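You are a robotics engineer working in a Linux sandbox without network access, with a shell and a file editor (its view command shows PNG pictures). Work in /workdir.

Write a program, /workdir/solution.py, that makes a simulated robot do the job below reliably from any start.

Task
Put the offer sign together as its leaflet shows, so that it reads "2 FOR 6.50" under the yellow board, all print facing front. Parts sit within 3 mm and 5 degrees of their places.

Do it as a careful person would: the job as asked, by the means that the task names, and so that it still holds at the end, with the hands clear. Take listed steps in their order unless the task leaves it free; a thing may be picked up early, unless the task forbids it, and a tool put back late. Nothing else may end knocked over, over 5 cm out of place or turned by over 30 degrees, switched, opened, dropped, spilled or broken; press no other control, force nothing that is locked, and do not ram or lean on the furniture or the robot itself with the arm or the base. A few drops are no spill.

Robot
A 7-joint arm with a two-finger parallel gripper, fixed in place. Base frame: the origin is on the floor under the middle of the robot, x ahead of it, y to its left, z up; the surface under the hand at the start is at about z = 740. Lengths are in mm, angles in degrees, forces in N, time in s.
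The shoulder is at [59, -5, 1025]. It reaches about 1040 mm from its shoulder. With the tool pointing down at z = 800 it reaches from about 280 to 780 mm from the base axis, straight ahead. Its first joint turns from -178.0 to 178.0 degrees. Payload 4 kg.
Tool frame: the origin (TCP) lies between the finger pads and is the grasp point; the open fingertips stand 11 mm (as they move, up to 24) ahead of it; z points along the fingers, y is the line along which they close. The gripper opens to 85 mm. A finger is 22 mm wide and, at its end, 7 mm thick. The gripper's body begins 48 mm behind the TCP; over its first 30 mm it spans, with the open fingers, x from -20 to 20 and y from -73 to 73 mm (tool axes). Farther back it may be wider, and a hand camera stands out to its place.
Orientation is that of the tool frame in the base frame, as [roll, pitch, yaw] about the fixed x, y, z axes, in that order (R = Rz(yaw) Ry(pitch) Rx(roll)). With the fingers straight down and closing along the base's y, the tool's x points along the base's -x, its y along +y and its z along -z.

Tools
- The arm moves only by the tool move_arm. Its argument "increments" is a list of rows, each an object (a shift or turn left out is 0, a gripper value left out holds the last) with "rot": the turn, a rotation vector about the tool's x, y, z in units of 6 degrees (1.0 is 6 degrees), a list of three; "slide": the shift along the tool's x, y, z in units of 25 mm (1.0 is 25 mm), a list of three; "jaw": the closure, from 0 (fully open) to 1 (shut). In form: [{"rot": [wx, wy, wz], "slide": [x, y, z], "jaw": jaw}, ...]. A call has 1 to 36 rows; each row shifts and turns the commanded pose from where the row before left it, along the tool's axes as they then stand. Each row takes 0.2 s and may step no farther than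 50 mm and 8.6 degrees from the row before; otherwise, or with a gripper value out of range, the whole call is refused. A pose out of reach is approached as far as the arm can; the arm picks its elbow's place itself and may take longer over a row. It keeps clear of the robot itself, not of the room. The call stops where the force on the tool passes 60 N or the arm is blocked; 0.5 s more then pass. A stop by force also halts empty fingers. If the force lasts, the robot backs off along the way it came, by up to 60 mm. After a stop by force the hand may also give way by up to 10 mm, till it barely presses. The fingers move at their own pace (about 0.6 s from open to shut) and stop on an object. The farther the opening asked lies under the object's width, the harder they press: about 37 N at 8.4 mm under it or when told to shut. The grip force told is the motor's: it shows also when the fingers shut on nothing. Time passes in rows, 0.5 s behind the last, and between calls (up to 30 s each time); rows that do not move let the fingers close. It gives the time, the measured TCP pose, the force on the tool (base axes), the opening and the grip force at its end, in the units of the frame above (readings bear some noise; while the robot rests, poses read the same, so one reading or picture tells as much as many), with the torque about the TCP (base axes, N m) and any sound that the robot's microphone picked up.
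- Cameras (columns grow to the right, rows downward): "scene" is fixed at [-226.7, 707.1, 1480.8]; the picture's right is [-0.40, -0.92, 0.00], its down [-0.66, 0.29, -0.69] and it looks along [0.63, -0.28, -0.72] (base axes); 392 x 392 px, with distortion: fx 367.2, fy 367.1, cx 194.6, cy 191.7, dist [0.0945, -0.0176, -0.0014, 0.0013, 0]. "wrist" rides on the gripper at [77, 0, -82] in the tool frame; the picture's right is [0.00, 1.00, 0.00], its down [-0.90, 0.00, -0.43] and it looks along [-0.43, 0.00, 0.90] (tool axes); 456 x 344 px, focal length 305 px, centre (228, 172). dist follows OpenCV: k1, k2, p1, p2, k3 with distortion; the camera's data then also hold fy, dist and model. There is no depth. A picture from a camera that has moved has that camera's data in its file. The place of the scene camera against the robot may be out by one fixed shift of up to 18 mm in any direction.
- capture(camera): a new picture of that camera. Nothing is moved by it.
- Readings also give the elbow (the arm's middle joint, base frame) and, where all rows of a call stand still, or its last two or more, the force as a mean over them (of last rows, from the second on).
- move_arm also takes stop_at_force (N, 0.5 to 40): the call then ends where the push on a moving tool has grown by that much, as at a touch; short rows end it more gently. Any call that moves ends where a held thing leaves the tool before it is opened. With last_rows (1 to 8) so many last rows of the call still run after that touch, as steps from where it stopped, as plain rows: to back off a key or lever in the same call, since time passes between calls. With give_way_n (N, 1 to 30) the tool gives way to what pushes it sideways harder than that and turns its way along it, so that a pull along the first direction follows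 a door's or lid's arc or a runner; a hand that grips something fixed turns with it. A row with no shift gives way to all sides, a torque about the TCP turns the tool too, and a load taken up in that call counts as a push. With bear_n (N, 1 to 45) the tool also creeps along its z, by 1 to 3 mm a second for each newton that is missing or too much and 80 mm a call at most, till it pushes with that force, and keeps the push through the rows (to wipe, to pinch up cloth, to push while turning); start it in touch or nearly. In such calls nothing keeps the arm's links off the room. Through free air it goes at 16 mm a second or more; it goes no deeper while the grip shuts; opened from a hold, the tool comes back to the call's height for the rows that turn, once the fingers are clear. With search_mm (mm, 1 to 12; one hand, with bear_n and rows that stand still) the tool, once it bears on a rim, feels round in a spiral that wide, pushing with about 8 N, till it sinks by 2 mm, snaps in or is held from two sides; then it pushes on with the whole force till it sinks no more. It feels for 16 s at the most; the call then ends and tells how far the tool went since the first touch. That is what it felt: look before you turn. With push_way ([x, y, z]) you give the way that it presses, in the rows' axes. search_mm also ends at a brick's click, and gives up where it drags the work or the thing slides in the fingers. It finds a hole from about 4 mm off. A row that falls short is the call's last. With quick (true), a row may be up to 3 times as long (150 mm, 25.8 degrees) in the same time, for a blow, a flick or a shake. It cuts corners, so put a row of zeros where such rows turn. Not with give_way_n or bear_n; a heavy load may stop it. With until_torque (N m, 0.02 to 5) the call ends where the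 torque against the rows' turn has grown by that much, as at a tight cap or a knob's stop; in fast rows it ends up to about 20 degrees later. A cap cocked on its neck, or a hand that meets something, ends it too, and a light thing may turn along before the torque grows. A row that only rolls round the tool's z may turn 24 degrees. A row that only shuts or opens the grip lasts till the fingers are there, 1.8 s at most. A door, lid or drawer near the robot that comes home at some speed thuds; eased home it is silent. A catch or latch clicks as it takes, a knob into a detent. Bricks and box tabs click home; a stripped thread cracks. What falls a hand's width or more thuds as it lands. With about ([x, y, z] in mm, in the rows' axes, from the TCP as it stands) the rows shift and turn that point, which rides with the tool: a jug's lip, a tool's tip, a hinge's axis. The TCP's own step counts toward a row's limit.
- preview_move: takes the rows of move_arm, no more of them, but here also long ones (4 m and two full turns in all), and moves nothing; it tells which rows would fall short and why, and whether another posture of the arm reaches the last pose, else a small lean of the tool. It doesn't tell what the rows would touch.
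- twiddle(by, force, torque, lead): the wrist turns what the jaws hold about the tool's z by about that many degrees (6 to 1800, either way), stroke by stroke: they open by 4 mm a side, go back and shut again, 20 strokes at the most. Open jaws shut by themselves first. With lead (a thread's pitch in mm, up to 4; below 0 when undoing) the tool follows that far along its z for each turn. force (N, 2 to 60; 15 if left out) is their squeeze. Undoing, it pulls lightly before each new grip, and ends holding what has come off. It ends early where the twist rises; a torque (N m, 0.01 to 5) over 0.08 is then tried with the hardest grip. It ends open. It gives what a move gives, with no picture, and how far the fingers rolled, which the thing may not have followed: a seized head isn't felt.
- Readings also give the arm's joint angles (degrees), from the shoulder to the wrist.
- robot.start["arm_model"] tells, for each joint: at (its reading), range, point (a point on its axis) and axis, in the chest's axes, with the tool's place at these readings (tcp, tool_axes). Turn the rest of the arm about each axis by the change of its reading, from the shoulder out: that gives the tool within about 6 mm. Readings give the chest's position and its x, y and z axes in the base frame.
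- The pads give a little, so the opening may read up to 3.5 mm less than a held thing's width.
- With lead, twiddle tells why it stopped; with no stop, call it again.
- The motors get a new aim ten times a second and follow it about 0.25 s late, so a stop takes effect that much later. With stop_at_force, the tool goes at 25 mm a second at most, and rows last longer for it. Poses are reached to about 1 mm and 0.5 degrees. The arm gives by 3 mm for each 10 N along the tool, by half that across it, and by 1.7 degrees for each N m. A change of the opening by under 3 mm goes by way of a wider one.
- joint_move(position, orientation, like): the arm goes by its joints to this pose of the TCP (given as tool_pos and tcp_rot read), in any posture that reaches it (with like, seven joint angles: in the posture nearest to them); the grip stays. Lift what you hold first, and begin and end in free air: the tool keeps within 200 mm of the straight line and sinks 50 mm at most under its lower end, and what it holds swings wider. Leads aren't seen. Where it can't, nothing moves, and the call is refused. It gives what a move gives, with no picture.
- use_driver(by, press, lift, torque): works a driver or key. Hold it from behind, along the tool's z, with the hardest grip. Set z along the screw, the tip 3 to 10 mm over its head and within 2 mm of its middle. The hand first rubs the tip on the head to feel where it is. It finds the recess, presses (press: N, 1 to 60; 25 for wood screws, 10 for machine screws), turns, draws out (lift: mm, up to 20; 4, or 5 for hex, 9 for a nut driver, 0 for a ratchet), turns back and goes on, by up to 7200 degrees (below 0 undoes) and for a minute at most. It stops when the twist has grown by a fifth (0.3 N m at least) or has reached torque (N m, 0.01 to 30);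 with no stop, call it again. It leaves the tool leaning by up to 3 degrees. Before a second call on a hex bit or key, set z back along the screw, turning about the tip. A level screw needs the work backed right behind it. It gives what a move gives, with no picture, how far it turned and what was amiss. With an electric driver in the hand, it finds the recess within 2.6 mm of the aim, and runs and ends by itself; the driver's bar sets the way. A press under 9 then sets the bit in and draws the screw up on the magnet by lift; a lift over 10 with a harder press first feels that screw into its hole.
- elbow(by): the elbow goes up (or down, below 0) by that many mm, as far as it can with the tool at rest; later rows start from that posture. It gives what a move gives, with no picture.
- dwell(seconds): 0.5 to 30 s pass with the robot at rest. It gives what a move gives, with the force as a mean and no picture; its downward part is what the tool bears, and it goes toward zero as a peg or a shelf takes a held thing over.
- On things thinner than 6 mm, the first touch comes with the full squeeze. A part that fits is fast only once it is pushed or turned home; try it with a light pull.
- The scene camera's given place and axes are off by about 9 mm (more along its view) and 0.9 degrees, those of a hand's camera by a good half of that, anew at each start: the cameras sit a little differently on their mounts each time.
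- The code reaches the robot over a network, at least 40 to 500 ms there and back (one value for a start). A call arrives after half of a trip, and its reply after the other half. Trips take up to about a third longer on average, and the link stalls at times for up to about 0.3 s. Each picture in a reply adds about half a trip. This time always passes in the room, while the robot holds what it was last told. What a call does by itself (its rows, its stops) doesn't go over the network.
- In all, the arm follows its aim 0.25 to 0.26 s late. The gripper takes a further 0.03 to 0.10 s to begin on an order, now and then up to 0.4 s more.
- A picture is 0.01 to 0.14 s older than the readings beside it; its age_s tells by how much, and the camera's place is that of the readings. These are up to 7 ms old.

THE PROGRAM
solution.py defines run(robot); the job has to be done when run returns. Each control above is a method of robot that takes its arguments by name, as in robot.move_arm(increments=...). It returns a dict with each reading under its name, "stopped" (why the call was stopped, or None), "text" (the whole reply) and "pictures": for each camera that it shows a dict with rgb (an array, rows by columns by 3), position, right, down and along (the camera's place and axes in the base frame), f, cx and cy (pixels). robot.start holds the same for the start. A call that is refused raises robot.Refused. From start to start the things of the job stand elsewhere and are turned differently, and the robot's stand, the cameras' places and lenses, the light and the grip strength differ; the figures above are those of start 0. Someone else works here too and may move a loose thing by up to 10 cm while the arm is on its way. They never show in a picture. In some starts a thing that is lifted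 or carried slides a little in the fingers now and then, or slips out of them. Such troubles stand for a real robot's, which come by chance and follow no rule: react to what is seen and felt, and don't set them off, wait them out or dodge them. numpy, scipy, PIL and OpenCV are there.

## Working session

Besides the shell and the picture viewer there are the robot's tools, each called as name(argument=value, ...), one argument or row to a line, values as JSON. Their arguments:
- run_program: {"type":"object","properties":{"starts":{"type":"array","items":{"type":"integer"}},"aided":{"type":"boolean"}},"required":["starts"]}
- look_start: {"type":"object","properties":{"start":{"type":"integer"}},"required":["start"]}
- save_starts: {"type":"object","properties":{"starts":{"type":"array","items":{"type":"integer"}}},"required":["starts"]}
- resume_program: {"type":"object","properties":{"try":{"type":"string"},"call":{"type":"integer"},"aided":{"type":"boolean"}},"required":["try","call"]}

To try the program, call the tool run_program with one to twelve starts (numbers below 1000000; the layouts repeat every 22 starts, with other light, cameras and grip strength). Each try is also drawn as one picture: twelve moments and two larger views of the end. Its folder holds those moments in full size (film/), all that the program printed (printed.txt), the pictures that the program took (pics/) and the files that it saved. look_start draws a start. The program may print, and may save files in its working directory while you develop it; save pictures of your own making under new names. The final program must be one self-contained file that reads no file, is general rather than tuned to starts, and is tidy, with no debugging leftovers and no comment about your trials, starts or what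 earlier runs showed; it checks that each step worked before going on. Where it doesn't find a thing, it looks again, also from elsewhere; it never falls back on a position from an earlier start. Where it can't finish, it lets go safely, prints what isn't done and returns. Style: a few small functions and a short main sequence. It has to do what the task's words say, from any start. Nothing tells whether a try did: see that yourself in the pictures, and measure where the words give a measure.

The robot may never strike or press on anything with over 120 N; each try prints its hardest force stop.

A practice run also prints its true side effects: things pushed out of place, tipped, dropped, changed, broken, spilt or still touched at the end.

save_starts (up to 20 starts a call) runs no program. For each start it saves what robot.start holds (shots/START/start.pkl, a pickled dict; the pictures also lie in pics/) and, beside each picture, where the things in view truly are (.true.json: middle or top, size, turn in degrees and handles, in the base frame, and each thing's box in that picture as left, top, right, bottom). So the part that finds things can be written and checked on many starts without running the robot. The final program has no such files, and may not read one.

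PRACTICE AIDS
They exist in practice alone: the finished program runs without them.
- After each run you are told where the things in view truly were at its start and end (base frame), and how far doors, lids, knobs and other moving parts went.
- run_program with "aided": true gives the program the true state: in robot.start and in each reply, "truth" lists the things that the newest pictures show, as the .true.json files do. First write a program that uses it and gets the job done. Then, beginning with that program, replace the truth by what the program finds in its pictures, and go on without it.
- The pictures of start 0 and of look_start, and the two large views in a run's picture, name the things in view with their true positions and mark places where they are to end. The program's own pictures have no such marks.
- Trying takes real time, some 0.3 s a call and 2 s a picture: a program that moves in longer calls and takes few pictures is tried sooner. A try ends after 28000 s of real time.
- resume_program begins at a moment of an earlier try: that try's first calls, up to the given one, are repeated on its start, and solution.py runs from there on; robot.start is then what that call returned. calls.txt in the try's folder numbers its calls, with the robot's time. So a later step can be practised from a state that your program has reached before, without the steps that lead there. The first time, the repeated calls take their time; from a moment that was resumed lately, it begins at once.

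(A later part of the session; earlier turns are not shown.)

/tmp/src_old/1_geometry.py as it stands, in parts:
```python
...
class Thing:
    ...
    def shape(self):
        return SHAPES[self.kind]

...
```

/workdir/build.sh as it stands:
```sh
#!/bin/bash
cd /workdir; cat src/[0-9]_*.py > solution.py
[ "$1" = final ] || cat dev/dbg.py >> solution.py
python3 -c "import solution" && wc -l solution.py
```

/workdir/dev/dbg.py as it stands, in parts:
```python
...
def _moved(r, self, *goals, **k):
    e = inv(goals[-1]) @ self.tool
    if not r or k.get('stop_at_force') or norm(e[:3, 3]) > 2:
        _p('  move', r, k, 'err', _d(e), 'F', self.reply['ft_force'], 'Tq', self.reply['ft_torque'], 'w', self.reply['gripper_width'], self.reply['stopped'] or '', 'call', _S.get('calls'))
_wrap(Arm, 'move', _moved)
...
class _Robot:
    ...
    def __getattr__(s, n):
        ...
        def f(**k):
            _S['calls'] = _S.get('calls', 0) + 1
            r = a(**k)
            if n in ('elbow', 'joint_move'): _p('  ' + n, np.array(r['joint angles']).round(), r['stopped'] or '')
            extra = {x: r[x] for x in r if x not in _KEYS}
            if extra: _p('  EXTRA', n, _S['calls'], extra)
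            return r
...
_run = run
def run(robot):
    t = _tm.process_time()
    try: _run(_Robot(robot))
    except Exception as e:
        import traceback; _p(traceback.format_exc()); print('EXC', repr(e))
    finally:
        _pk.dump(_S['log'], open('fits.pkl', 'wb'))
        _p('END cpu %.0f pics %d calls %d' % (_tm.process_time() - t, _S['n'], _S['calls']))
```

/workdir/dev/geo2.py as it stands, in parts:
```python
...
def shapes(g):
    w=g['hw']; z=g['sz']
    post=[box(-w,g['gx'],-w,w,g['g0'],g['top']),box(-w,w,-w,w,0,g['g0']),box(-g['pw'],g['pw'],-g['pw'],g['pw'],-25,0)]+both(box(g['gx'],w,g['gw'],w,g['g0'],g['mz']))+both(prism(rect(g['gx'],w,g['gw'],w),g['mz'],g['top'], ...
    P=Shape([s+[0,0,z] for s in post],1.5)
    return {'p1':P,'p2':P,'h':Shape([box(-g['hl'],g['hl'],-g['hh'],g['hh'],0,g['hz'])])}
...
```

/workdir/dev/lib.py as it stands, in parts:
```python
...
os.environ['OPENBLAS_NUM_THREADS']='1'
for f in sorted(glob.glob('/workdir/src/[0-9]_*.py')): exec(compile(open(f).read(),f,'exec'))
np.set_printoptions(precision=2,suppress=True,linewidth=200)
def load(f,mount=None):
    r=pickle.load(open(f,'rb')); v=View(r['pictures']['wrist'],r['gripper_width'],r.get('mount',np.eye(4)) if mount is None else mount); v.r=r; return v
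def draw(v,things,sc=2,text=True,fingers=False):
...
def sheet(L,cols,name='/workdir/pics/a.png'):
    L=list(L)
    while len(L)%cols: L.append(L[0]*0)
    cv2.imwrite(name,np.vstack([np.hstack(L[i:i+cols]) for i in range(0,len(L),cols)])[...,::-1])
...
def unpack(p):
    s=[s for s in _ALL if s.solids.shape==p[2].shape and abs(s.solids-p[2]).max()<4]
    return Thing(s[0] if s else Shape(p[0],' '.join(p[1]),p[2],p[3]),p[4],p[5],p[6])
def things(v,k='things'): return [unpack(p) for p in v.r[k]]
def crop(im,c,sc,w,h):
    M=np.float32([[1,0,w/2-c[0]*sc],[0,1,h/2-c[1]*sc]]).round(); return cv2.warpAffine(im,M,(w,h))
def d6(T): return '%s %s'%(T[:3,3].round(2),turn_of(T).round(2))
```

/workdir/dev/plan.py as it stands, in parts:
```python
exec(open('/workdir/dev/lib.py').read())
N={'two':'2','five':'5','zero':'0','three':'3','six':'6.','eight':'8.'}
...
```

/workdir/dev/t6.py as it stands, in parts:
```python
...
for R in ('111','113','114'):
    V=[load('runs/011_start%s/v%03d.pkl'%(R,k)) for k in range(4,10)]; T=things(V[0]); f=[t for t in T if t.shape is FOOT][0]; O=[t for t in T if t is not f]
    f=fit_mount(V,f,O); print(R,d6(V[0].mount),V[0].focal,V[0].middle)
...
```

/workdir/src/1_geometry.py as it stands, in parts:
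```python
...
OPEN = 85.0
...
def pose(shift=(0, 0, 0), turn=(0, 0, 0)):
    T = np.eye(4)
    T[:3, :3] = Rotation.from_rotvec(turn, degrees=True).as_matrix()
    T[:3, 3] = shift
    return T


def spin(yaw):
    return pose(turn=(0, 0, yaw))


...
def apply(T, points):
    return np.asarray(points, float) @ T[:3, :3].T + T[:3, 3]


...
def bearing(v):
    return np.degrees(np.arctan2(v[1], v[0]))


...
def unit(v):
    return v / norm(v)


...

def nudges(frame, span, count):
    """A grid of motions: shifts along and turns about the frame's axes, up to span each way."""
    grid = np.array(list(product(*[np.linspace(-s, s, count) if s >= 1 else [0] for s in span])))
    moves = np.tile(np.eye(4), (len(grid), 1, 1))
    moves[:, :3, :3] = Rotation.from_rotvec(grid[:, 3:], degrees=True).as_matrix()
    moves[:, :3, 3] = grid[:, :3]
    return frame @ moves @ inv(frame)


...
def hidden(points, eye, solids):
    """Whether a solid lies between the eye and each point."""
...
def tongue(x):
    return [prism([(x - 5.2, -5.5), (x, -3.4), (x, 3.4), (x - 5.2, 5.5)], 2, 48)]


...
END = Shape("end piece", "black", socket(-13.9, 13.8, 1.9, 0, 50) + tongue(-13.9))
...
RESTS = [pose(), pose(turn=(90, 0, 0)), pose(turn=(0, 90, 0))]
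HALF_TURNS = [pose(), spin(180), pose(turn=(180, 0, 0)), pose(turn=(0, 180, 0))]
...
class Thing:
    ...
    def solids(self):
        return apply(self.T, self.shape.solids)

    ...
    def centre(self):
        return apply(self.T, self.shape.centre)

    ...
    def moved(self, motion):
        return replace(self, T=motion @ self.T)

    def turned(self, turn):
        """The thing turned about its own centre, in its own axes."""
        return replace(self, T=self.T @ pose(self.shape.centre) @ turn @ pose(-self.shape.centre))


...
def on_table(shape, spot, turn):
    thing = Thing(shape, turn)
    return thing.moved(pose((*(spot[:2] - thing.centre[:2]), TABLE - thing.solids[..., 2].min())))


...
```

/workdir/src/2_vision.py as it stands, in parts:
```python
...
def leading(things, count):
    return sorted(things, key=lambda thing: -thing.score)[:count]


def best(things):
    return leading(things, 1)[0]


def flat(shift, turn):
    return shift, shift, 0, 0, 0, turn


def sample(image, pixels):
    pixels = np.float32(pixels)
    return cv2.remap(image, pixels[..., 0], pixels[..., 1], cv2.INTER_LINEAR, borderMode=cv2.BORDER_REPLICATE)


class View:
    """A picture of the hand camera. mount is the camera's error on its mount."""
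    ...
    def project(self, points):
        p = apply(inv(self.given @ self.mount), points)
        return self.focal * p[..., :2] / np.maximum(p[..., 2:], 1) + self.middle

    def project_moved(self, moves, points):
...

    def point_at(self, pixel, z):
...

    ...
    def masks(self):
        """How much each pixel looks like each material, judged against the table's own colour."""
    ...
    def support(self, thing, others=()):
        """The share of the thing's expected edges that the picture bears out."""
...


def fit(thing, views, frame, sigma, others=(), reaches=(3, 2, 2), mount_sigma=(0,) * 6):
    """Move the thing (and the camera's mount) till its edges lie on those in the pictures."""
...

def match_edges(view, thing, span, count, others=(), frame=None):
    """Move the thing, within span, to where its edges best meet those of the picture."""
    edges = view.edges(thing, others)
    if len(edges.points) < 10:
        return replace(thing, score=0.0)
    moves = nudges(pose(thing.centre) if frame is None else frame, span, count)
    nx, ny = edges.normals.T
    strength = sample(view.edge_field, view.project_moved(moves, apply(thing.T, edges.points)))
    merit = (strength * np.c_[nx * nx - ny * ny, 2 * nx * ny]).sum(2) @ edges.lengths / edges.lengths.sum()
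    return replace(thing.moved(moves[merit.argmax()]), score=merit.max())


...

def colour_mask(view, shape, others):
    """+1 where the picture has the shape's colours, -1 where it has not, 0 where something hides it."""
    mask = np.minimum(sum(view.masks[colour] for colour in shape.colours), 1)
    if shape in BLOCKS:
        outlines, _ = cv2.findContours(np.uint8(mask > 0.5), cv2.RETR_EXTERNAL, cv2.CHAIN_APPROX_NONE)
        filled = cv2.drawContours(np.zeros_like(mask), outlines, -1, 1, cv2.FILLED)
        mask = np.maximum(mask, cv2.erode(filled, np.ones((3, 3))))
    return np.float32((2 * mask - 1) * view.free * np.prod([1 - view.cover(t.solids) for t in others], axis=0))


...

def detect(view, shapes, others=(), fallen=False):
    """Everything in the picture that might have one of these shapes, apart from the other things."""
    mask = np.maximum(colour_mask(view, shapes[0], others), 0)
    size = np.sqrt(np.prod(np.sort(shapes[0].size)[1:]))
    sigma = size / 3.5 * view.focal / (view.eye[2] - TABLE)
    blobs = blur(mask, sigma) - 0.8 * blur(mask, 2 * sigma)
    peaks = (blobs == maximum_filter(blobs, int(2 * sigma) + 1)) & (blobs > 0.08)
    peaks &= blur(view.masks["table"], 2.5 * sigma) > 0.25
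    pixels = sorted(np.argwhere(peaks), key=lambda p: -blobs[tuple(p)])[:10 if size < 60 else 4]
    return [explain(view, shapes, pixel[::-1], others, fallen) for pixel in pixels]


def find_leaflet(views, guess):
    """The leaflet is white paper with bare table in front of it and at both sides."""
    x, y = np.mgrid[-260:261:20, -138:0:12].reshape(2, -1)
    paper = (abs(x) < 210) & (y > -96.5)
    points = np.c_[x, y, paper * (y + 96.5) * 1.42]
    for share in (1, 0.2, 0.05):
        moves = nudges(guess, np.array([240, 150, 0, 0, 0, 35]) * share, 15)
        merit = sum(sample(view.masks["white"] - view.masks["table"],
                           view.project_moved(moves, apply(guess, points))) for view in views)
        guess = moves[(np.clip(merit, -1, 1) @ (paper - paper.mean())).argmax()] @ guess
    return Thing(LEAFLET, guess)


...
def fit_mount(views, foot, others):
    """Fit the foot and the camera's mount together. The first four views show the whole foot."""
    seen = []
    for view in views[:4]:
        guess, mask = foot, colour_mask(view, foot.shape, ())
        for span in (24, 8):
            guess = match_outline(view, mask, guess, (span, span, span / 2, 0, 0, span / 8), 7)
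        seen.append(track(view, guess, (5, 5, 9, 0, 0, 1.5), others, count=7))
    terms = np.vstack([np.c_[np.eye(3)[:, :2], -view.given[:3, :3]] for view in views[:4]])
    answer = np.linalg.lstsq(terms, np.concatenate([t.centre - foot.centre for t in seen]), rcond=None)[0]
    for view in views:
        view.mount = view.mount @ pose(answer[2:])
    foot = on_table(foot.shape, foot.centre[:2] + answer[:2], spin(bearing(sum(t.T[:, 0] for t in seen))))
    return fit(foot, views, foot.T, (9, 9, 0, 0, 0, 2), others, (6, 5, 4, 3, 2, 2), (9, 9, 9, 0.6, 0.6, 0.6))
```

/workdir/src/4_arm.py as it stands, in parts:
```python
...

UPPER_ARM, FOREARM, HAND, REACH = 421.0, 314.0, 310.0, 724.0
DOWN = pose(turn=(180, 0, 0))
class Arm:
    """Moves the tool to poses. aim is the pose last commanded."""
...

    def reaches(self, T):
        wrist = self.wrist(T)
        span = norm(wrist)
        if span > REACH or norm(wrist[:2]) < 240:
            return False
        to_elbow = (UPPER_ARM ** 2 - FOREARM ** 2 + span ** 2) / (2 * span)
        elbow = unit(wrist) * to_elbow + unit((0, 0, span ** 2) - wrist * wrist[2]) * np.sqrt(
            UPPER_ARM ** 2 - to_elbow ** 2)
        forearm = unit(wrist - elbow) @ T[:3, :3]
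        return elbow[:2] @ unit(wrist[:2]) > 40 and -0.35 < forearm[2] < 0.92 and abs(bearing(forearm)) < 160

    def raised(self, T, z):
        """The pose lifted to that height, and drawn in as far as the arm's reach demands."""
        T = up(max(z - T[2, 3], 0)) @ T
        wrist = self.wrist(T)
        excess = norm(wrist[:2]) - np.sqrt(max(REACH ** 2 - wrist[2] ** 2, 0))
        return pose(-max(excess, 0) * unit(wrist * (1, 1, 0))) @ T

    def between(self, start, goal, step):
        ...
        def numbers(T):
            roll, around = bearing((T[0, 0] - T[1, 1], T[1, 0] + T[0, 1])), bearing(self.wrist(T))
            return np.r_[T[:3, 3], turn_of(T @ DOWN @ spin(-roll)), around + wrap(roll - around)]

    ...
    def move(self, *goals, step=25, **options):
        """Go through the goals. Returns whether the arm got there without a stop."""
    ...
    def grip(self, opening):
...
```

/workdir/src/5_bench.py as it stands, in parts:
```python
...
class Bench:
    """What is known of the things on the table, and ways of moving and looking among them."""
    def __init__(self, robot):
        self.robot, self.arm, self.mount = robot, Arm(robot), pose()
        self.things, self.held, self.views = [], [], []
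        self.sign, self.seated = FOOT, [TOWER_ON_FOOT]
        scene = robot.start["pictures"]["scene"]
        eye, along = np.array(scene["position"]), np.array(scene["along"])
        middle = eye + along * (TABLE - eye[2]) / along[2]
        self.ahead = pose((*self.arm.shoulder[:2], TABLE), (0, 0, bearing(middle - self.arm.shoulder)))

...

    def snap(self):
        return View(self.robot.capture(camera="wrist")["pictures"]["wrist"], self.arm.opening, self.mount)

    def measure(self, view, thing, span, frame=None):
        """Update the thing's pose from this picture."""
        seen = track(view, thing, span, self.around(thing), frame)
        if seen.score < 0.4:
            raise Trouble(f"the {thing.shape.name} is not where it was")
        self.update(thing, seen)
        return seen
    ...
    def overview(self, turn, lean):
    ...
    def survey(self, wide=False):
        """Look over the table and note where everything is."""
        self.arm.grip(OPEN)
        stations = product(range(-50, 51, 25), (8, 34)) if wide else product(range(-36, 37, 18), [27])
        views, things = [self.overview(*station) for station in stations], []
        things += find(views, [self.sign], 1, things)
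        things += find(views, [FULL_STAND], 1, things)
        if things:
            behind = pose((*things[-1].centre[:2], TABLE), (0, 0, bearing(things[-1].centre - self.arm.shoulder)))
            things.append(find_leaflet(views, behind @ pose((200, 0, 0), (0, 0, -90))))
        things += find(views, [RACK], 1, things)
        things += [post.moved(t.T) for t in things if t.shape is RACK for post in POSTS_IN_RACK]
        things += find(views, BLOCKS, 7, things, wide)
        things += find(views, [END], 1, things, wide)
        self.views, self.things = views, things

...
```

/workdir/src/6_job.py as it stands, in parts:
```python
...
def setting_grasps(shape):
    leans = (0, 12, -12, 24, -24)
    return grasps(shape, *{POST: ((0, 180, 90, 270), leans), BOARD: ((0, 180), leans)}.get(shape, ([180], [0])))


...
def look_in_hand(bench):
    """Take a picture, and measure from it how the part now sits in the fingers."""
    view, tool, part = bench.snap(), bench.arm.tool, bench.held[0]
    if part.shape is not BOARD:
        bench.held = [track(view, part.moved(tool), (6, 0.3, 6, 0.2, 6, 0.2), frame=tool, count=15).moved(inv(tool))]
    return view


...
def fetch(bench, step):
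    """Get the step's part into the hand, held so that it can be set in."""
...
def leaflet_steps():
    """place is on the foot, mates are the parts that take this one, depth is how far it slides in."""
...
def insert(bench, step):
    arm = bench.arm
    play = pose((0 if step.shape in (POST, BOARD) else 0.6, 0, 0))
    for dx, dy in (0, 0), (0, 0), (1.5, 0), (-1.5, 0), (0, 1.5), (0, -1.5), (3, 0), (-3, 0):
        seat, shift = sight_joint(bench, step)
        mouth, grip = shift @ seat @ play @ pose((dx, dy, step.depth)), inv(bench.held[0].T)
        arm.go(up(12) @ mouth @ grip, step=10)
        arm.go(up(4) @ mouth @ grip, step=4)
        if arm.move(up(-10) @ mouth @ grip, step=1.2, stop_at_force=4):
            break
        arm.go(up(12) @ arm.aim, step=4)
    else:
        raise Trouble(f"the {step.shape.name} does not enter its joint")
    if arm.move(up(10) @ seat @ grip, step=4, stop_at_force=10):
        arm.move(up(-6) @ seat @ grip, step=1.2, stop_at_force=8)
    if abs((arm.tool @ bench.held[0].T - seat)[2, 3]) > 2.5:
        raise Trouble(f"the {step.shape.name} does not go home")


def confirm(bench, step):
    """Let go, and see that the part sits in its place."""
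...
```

```bash
cd /workdir; python3 - <<'EOF'
s=open('dev/dbg.py').read()
s=s.replace("if x not in _KEYS}","if x not in _KEYS and not x.startswith(('joints allow', 'taken', 'stopped in', 'out of reach'))}")
s=s.replace("self.reply['stopped'] or '', 'call'","(self.reply['stopped'] or '').replace('the force on the tool changed by as much as was asked','touch').split('; the comm')[0], 'call'")
s=s.replace("norm(e[:3, 3]) > 2:","norm(e[:3, 3]) > 4:")
open('dev/dbg.py','w').write(s)
EOF
cat > dev/show.py <<'EOF'
# usage: show.py scale cols run:pic[,pic..] ...   (scale>2 crops about last fit; pic with 'r' = raw)
exec(open('/workdir/dev/lib.py').read())
sc=float(sys.argv[1]); L=[]
for a in sys.argv[3:]:
    R,ks=a.split(':'); R=sorted(glob.glob('/workdir/runs/*'+(R if '_' in R else 'start'+R)))[-1]
    F=pickle.load(open(R+'/fits.pkl','rb'))
    for k in ks.split(','):
        n=int(k.strip('rt')); v=load(R+'/v%03d.pkl'%n); T=[unpack(p) for m,tag,p in F if m==n and not tag.startswith('read')]
        if 't' in k: T=things(v)+things(v,'held')
        im=draw(v,[] if 'r' in k else T,sc,text=sc<=2)
        if sc>2: im=crop(im,v.project(min(T,key=lambda t:t.shape.size.max()).centre),sc,440,440)
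        cv2.putText(im,R.split('start')[-1]+':%d'%n,(3,14),0,.5,(255,255,0)); L.append(im)
sheet(L,int(sys.argv[2]))
EOF
sed -n '/FETCH 0/,/TROUBLE/p' runs/012_start132/log.txt | grep -v EXTRA | cut -c1-170; python3 dev/show.py 1.3 3 132:36,37,38,40,41 141:43
```

```text
FETCH 0 call 125
  [pic 35 call 127 t=334] q [ 67.  31.  21. 110. -17.  42. -33.]
    track 0 0.71 [-0.2 -0.5  0. ] [0. 0. 0.]
  move True {'stop_at_force': 4} err [ 0.4 -0.4  0.2] [ 0.   0.  -0.2] F [-0.2, 0.4, -0.5] Tq [0.02, 0.01, -0.02] w 40.4  call 129
  move True {'stop_at_force': 15} err [ 1.1  0.4 -0.2] [ 0.   0.  -0.1] F [1.1, 0.1, -0.9] Tq [0.0, 0.02, 0.0] w 21.7  call 131
  PICKED 0 grasp [-0.  -0.  43.8] [  0. 180.   0.] w 21.7 35.1
  [pic 36 call 133 t=349] q [ 45.  41. -11.  84.   9.  56.  74.]
    track 0 0.51 [ 0.  -0.1  0.8] [-0.   0.1  0.1]
    track foot 0.67 [-0.2 -0.   0. ] [ 0.  0. -0.]
    shift [0.04 0.2  0.  ]
  move False {'step': 1.2, 'stop_at_force': 4} err [  0.8   0.2 -10.9] [ 0.1 -0.  -0.3] F [0.2, -0.6, 0.4] Tq [0.0, 0.0, 0.01] w 21.7 stopped in row 7: the force on the t
  [pic 37 call 139 t=359] q [ 45.  41. -12.  84.   9.  56.  73.]
    track 0 0.51 [0.1 0.2 0. ] [-0.   0.2  0.1]
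    track foot 0.65 [-0.1  0.1  0. ] [0.  0.  0.1]
    shift [0.06 0.22 0.  ]
  move False {'step': 1.2, 'stop_at_force': 4} err [ -0.2   0.3 -10.7] [ 0.   0.2 -0.3] F [-1.0, -0.2, -0.2] Tq [-0.02, 0.0, -0.02] w 21.7 stopped in row 6: the force on 
  [pic 38 call 145 t=368] q [ 45.  41. -12.  84.  10.  56.  73.]
    track 0 0.51 [ 0.2 -0.  -0.3] [-0.  -0.1  0.1]
    track foot 0.66 [0.4 0.2 0. ] [ 0.   0.  -0.1]
    shift [0.07 0.17 0.  ]
  move True {'step': 1.2, 'stop_at_force': 4} err [-0.2 -0.4  0.7] [-0.1  0.1  0.1] F [-0.4, -0.3, -0.1] Tq [-0.03, -0.05, -0.03] w 21.7  call 148
  move True {'step': 4, 'stop_at_force': 10} err [-0.3  0.   0.2] [ 0.2 -0.2  0.1] F [0.5, 0.5, -0.7] Tq [0.02, -0.02, 0.03] w 21.7  call 149
  move False {'step': 1.2, 'stop_at_force': 8} err [-0.   0.  -6.9] [ 0.2 -0.2  0.1] F [-0.6, 0.2, 1.7] Tq [0.01, 0.0, -0.02] w 21.7 stopped in row 13: the force on the t
  SEAT [ 0.1 -0.1  0.9] [-0.2 -0.2 -0.1]
  [pic 39 call 154 t=386] q [ 44.  42. -13.  85.  11.  55.  72.]
    track foot 0.65 [-0.1 -0.2  0. ] [ 0.  0. -0.]
    track 0 0.73 [ 0.4 -0.3 -1. ] [0.  0.2 0. ]
DONE 0 [ 0.6 -0.2 -0.1] [-0.1 -0.  -0. ]
FETCH end piece call 154
  [pic 40 call 156 t=391] q [ 93.  46.  19.  74. -12.  59. -52.]
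    explain end piece 0.53 [ 99.6 562.6 740. ] [ 0.   0.  72.4]
RESTAGE end piece [ 99.6 562.6 740. ] [ 0.   0.  72.4]
  [pic 41 call 158 t=397] q [ 76.  47. -19.  78.  17.  58.  64.]
    track end piece 0.20 [ 0.7 -0.5  0. ] [0.  0.  0.8]
TROUBLE the end piece is not where it was call 158
```

View /workdir/pics/a.png

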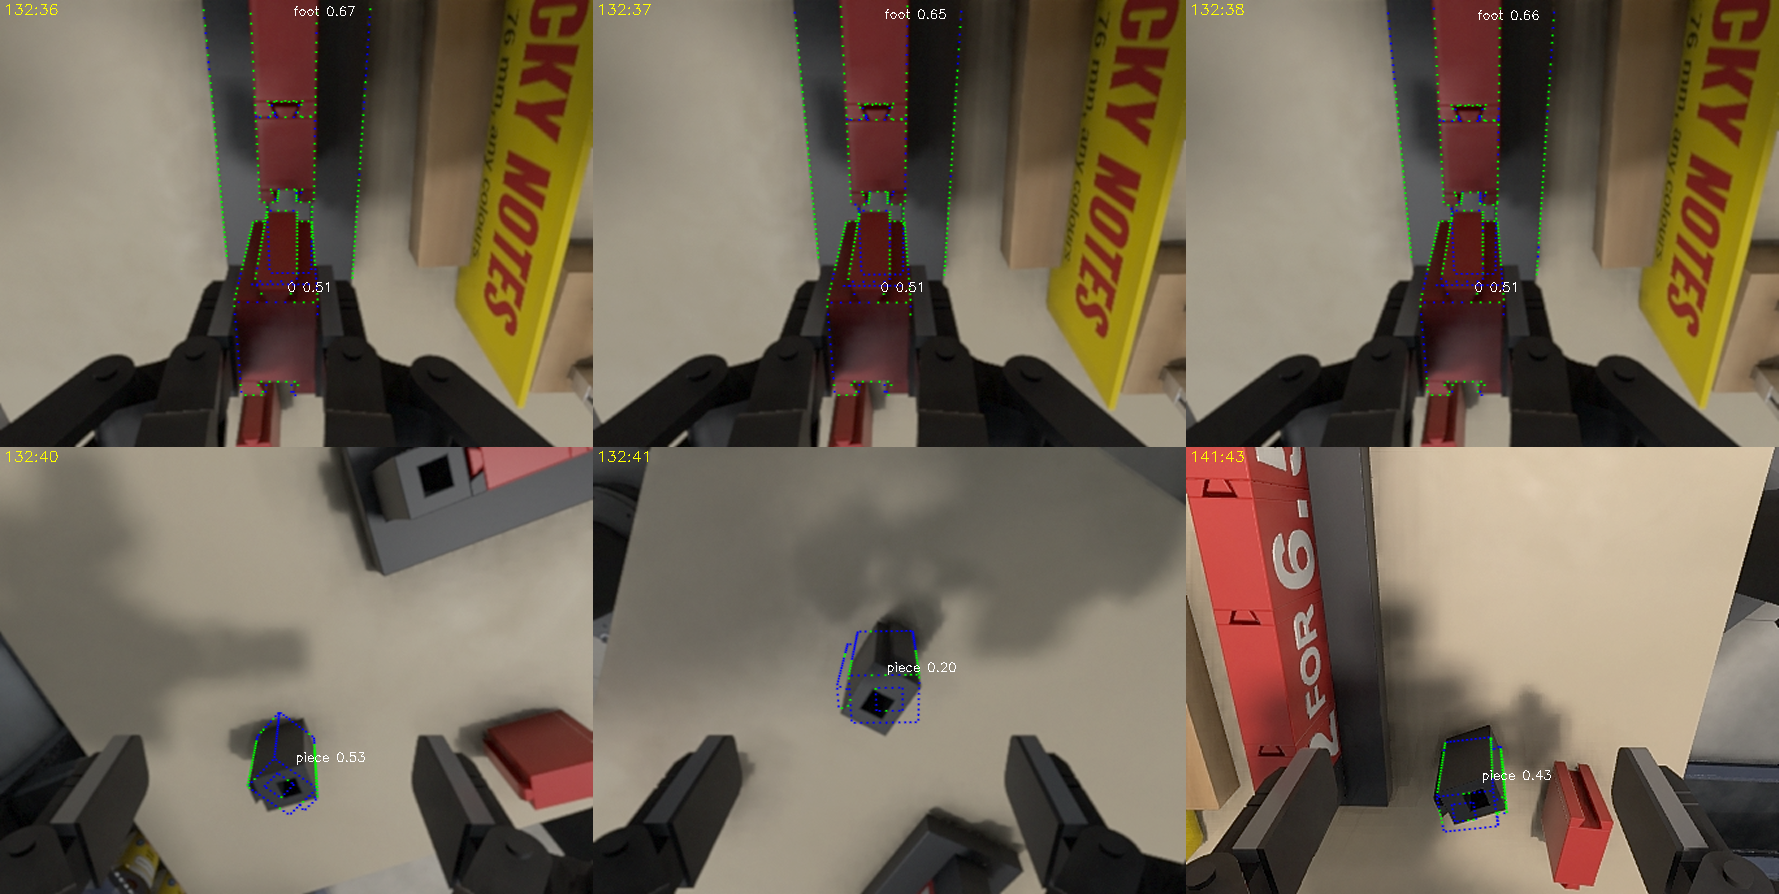

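```bash
cd /workdir; python3 - <<'EOF'
s=open('src/1_geometry.py').read()
s=s.replace('''def nudges(frame, span, count):
    """A grid of motions: shifts along and turns about the frame's axes, up to span each way."""
    grid = np.array(list(product(*[np.linspace(-s, s, count) if s >= 1 else [0] for s in span])))
''','''def nudges(frame, span, steps):
    """A grid of motions: shifts along and turns about the frame's axes, up to span each way."""
    steps = np.int32(np.greater(span, 0) * steps)
    grid = np.array(list(product(*[np.arange(-n, n + 1) * s / max(n, 1) for s, n in zip(span, steps)])))
''')
open('src/1_geometry.py','w').write(s)
s=open('src/2_vision.py').read()
i=s.index('def match_edges('); j=s.index('def detect')
s=s[:i]+'''def match_edges(view, thing, span, others, frame):
    """Move the thing, within span, to where its edges best meet those of the picture."""
    edges = view.edges(thing, others)
    if len(edges.points) < 10:
        return replace(thing, score=0.0)
    points, (nx, ny) = apply(thing.T, edges.points), edges.normals.T
    swing = np.radians(norm(points - frame[:3, 3], axis=1).mean())
    pixels = np.repeat([1, swing], 3) * span * view.focal / norm(points - view.eye, axis=1).mean()
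    moves = nudges(frame, span, np.round(pixels / 2))
    strength = sample(view.edge_field, view.project_moved(moves, points))
    merit = (strength * np.c_[nx * nx - ny * ny, 2 * nx * ny]).sum(2) @ edges.lengths / edges.lengths.sum()
    return replace(thing.moved(moves[merit.argmax()]), score=merit.max())


def track(view, thing, span, others=(), frame=None):
    """Measure the thing's pose, which lies within span of where it is thought to be."""
    frame = pose(thing.centre) if frame is None else frame
    return best(fit(start, [view], frame, span, others)
                for start in (thing, match_edges(view, thing, span, others, frame)))


def match_outline(view, mask, thing, span, steps=2):
    """Move the thing, within span, to where its outline best holds the colour mask."""
    cloud = apply(thing.T, thing.shape.cloud)
    inside = hidden(2 * cloud - view.eye, view.eye, thing.solids)
    moves = nudges(pose(thing.centre), span, steps)
    weights = np.where(inside, 0.5 / max(inside.sum(), 1), -0.5 / max((~inside).sum(), 1))
    merit = sample(mask, view.project_moved(moves, cloud)) @ weights
    return replace(thing.moved(moves[merit.argmax()]), score=merit.max())


def explain(view, shapes, pixel, others=(), fallen=False):
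    """The shape and pose of a thing on the table that best explain the picture around this pixel."""
    mask, guesses, size = colour_mask(view, shapes[0], others), [], shapes[0].size.max()
    reach, steps, keep = (size * 0.45 - 10, 7, 2) if size > 80 else (8, 2, 24 if fallen else 12)
    for shape, rest, yaw in product(shapes, RESTS if fallen else RESTS[:1], range(0, 180, 15)):
        spot = view.point_at(pixel, on_table(shape, np.zeros(2), rest).centre[2])
        guess = match_outline(view, mask, on_table(shape, spot, spin(yaw) @ rest), flat(reach, 0), steps)
        guesses.append(match_outline(view, mask, guess, flat(reach / 4, 6 * (size > 80))))
    span = flat(7, 400 / size)
    guesses = [match_edges(view, match_outline(view, mask, guess, flat(reach / 10, 2)).turned(turn), span, others,
                           pose(guess.centre))
               for guess, turn in product(leading(guesses, keep), HALF_TURNS if fallen else HALF_TURNS[:2])]
    things = [fit(guess, [view], pose(guess.centre), span, others) for guess in leading(guesses, 5)]
    return best(replace(t, score=(t.score + match_outline(view, mask, t, flat(0, 0)).score) / 2) for t in things)


'''+s[j:]
s=s.replace("* share, 15)","* share, 7)").replace("span / 8), 7)","span / 8), 3)").replace("others, count=7))","others))")
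open('src/2_vision.py','w').write(s)
s=open('src/6_job.py').read()
s=s.replace("frame=tool, count=15)","frame=tool)")
open('src/6_job.py','w').write(s)
EOF
cat > dev/t7.py <<'EOF'
exec(open('/workdir/dev/lib.py').read())
L=[]
for R,k in (('012_start132',40),('012_start141',43),('011_start114',15)):
    v=load('runs/%s/v%03d.pkl'%(R,k)); T=things(v); t=[t for t in T if t.shape is END][0]; t0=time.time()
    r=explain(v,[END],v.project(t.centre),[o for o in T if o is not t]); print(r.score,v.support(r),d6(r.T),time.time()-t0)
    m=cv2.resize(np.uint8(255*v.masks['black']),None,fx=2,fy=2)[...,None].repeat(3,2)
    L.append(np.vstack([crop(x,v.project(r.centre),2,200,250) for x in (draw(v,[r],2,False),m)]))
for R,k in (('012_start132',37),('012_start141',41)):
    v=load('runs/%s/v%03d.pkl'%(R,k)); T=[unpack(p) for m,tag,p in pickle.load(open('runs/%s/fits.pkl'%R,'rb')) if m==k]
    L.append(crop(draw(v,T,7,False),v.project(apply(T[0].T,(-20,0,-4))),7,500,500))
cv2.imwrite('pics/a.png',np.hstack(L)[...,::-1])
EOF
python3 dev/t7.py
```

```text
Traceback (most recent call last):
  File "/workdir/dev/t7.py", line 5, in <module>
    r=explain(v,[END],v.project(t.centre),[o for o in T if o is not t]); print(r.score,v.support(r),d6(r.T),time.time()-t0)
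  File "/workdir/src/2_vision.py", line 195, in explain
    mask, guesses, size = colour_mask(view, shapes[0], others), [], shapes[0].size.max()
                          ^^^^^^^^^^^
NameError: name 'colour_mask' is not defined
```

View /workdir/pics/a.png

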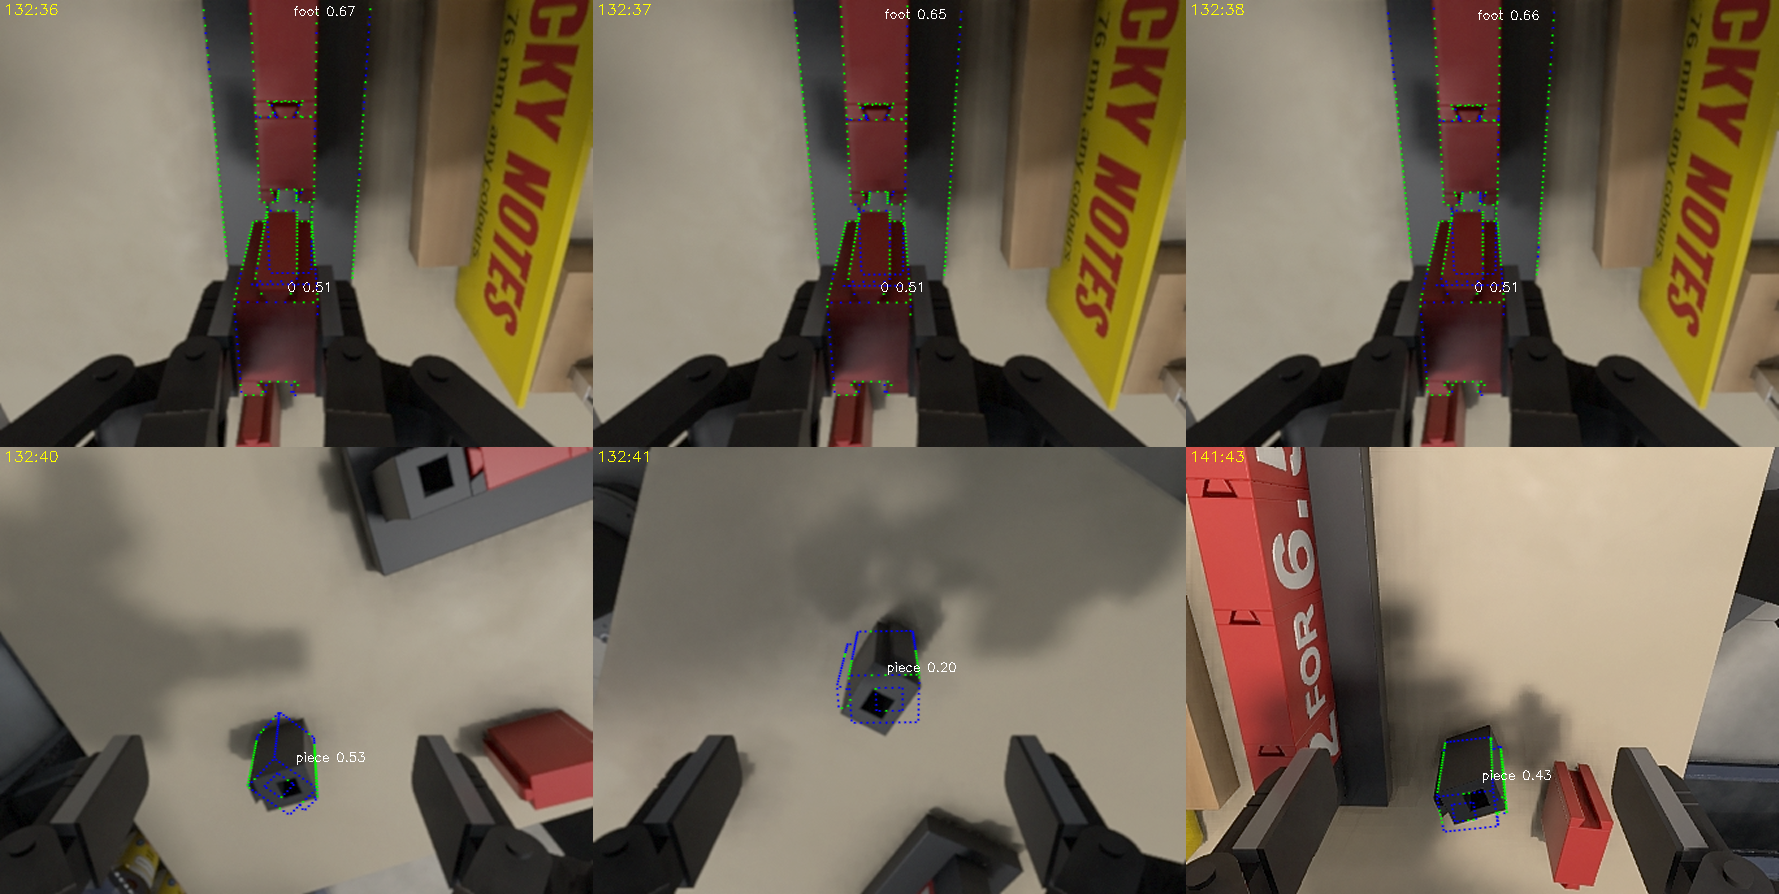

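```bash
cd /workdir; git init -q 2>/dev/null; python3 - <<'EOF'
o=open('solution.py').read(); c=o[o.index('def colour_mask'):o.index('def explain(')]
s=open('src/2_vision.py').read(); s=s.replace('def match_outline',c+'def match_outline'); open('src/2_vision.py','w').write(s)
s=open('dev/lib.py').read(); s+="\nif os.path.exists('/workdir/pics/a.png'): os.remove('/workdir/pics/a.png')\n"; open('dev/lib.py','w').write(s)
EOF
python3 dev/t7.py
```

```text
0.6912125976556445 0.6887480840138228 [ 99.57 560.68 740.  ] [  0.     0.   -48.82] 0.2731187343597412
0.54010012632326 0.7481312141316593 [257.48 411.97 740.  ] [  -0.     -0.   -112.11] 0.2654869556427002
0.6560111706978784 0.6724213150512526 [176.43 706.73 740.  ] [  0.   0. 108.] 0.26705336570739746
```

View /workdir/pics/a.png

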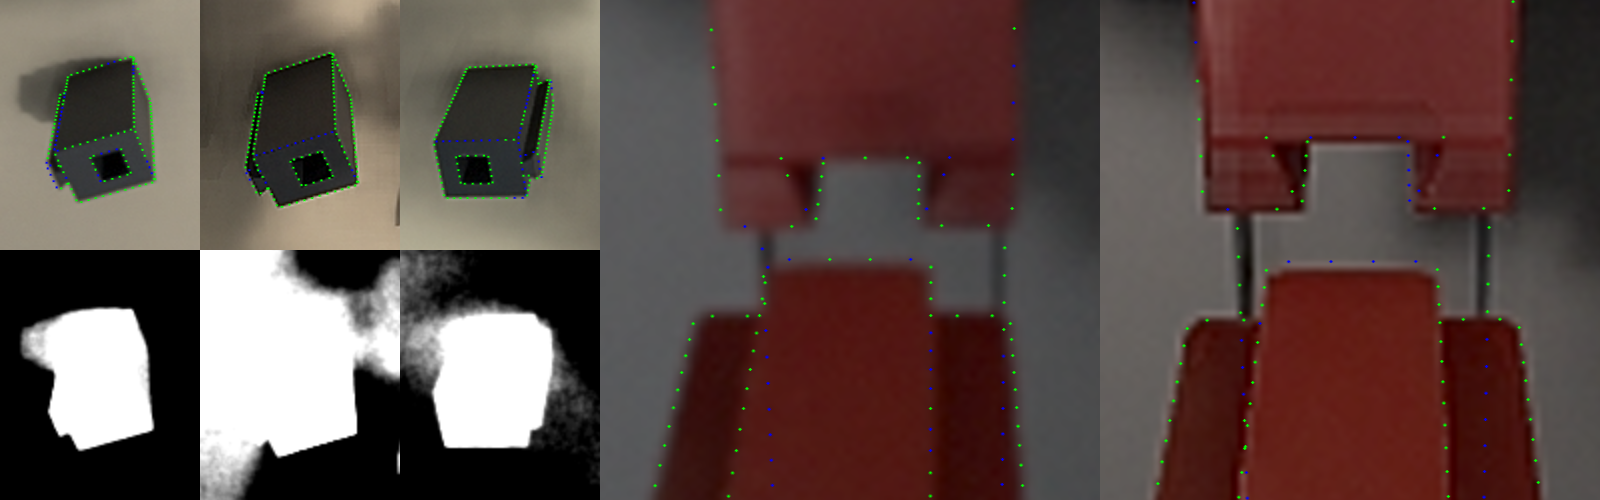

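```bash
cd /workdir; cat > dev/ed.py <<'EOF'
import glob
def sub(a,b,n=1):
    hits=[f for f in sorted(glob.glob('/workdir/src/[0-9]_*.py'))+['/workdir/dev/dbg.py'] if a in open(f).read()]
    assert len(hits)==1,(hits,a[:80]); s=open(hits[0]).read(); assert n==0 or s.count(a)==n,(s.count(a),a[:80]); open(hits[0],'w').write(s.replace(a,b))
def span(a,z,b):
    hits=[f for f in sorted(glob.glob('/workdir/src/[0-9]_*.py')) if a in open(f).read()]
    assert len(hits)==1,(hits,a); s=open(hits[0]).read(); i=s.index(a); j=s.index(z,i+1) if z else len(s); open(hits[0],'w').write(s[:i]+b+s[j:])
EOF
python3 - <<'EOF'
exec(open('dev/ed.py').read())
sub("(x - 5.2, 5.5)], 2, 48)]","(x - 5.2, 5.5)], 3, 47)]")
span("    def reaches(self, T):","    def raised",'''    def posture(self, T):
        """With the elbow up: how far it stands out, and the forearm's direction in the tool's axes."""
        wrist = self.wrist(T)
        span = min(norm(wrist), REACH)
        along = (UPPER_ARM ** 2 - FOREARM ** 2 + span ** 2) / (2 * span)
        upward = unit((0, 0, wrist @ wrist) - wrist * wrist[2])
        elbow = unit(wrist) * along + upward * np.sqrt(max(UPPER_ARM ** 2 - along ** 2, 0))
        return elbow[:2] @ unit(wrist[:2]), unit(wrist - elbow) @ T[:3, :3]

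    def reaches(self, T):
        wrist, (elbow, forearm) = self.wrist(T), self.posture(T)
        return (norm(wrist) <= REACH and norm(wrist[:2]) > 240 and elbow > 40
                and -0.35 < forearm[2] < 0.9 and abs(bearing(forearm)) < 167)

''')
sub('''            roll, around = bearing((T[0, 0] - T[1, 1], T[1, 0] + T[0, 1])), bearing(self.wrist(T))
''','''            roll = bearing((T[0, 0] - T[1, 1], T[1, 0] + T[0, 1]))
            around = bearing(self.wrist(T)) + bearing(self.posture(T)[1])
''')
sub("310.0, 724.0","310.0, 729.0")
sub('''    def snap(self):
        return View(self.robot.capture(camera="wrist")["pictures"]["wrist"], self.arm.opening, self.mount)
''','''    def snap(self):
        return View(self.robot.capture(camera="wrist")["pictures"]["wrist"], self.arm.opening, self.mount)

    def holding(self):
        """Whether the part is still between the fingers."""
        if self.held and not 0.5 < self.arm.opening / np.ptp(self.held[0].solids[..., 1]) < 1.6:
            self.held, self.upset = [], True
        return bool(self.held)
''')
sub("self.things, self.held, self.views = [], [], []","self.things, self.held, self.views, self.upset = [], [], [], False")
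sub('''        self.arm.grip(OPEN)
        stations''','''        if not self.held:
            self.arm.grip(OPEN)
        stations''')
sub("BLOCKS, 7, things, wide)","BLOCKS, 7, things, self.upset)")
sub("[END], 1, things, wide)","[END], 1, things, self.upset)")
sub("leans = (0, 12, -12, 24, -24)","leans = (0, 12, -12, 24, -24, 36, -36)")
sub("else 0.6, 0, 0))","else 0.8, 0, 0))")
span("def run(robot):",None,'''def persist(bench, action, *arguments):
    """Do the action; where it goes wrong, look at the table again and retry."""
    for attempt in range(4):
        try:
            if attempt:
                if not bench.holding():
                    bench.arm.grip(bench.arm.opening + 18)
                bench.arm.move(bench.arm.raised(bench.arm.aim, bench.arm.aim[2, 3] + 65), stop_at_force=15)
                bench.survey(wide=attempt > 1)
            return action(bench, *arguments)
        except Trouble as trouble:
            last = trouble
    raise last


def set_in(bench, step):
    if not bench.held:
        fetch(bench, step)
    insert(bench, step)
    confirm(bench, step)


def run(robot):
    bench = Bench(robot)
    bench.survey()
    persist(bench, Bench.calibrate)
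    bench.survey()
    for step in leaflet_steps():
        persist(bench, set_in, step)
    bench.overview(0, 27)
''')
EOF
./build.sh; python3 - <<'EOF'
exec(open('/workdir/dev/lib.py').read())
class R: start=pickle.load(open('shots/9/start.pkl','rb'))
a=Arm(R)
for k in (6,9,17,18,23):
    v=load('runs/012_start141/v%03d.pkl'%k); print(bearing(a.posture(v.tool)[1]).round(),v.r['joint angles'])
EOF
```

```text
1116 solution.py
-130.0 [55.8, 30.2, 14.7, 87.7, -10.7, 62.0, -122.5]
130.0 [25.5, 39.6, -50.0, 85.6, 33.9, 69.0, 104.5]
-154.0 [-35.2, 42.8, -48.4, 124.9, -49.6, 8.3, 176.5]
-96.0 [74.5, 35.8, 55.1, 111.7, -32.2, 49.8, -56.8]
77.0 [47.5, 42.8, -20.8, 82.7, 16.7, 57.6, 63.8]
```

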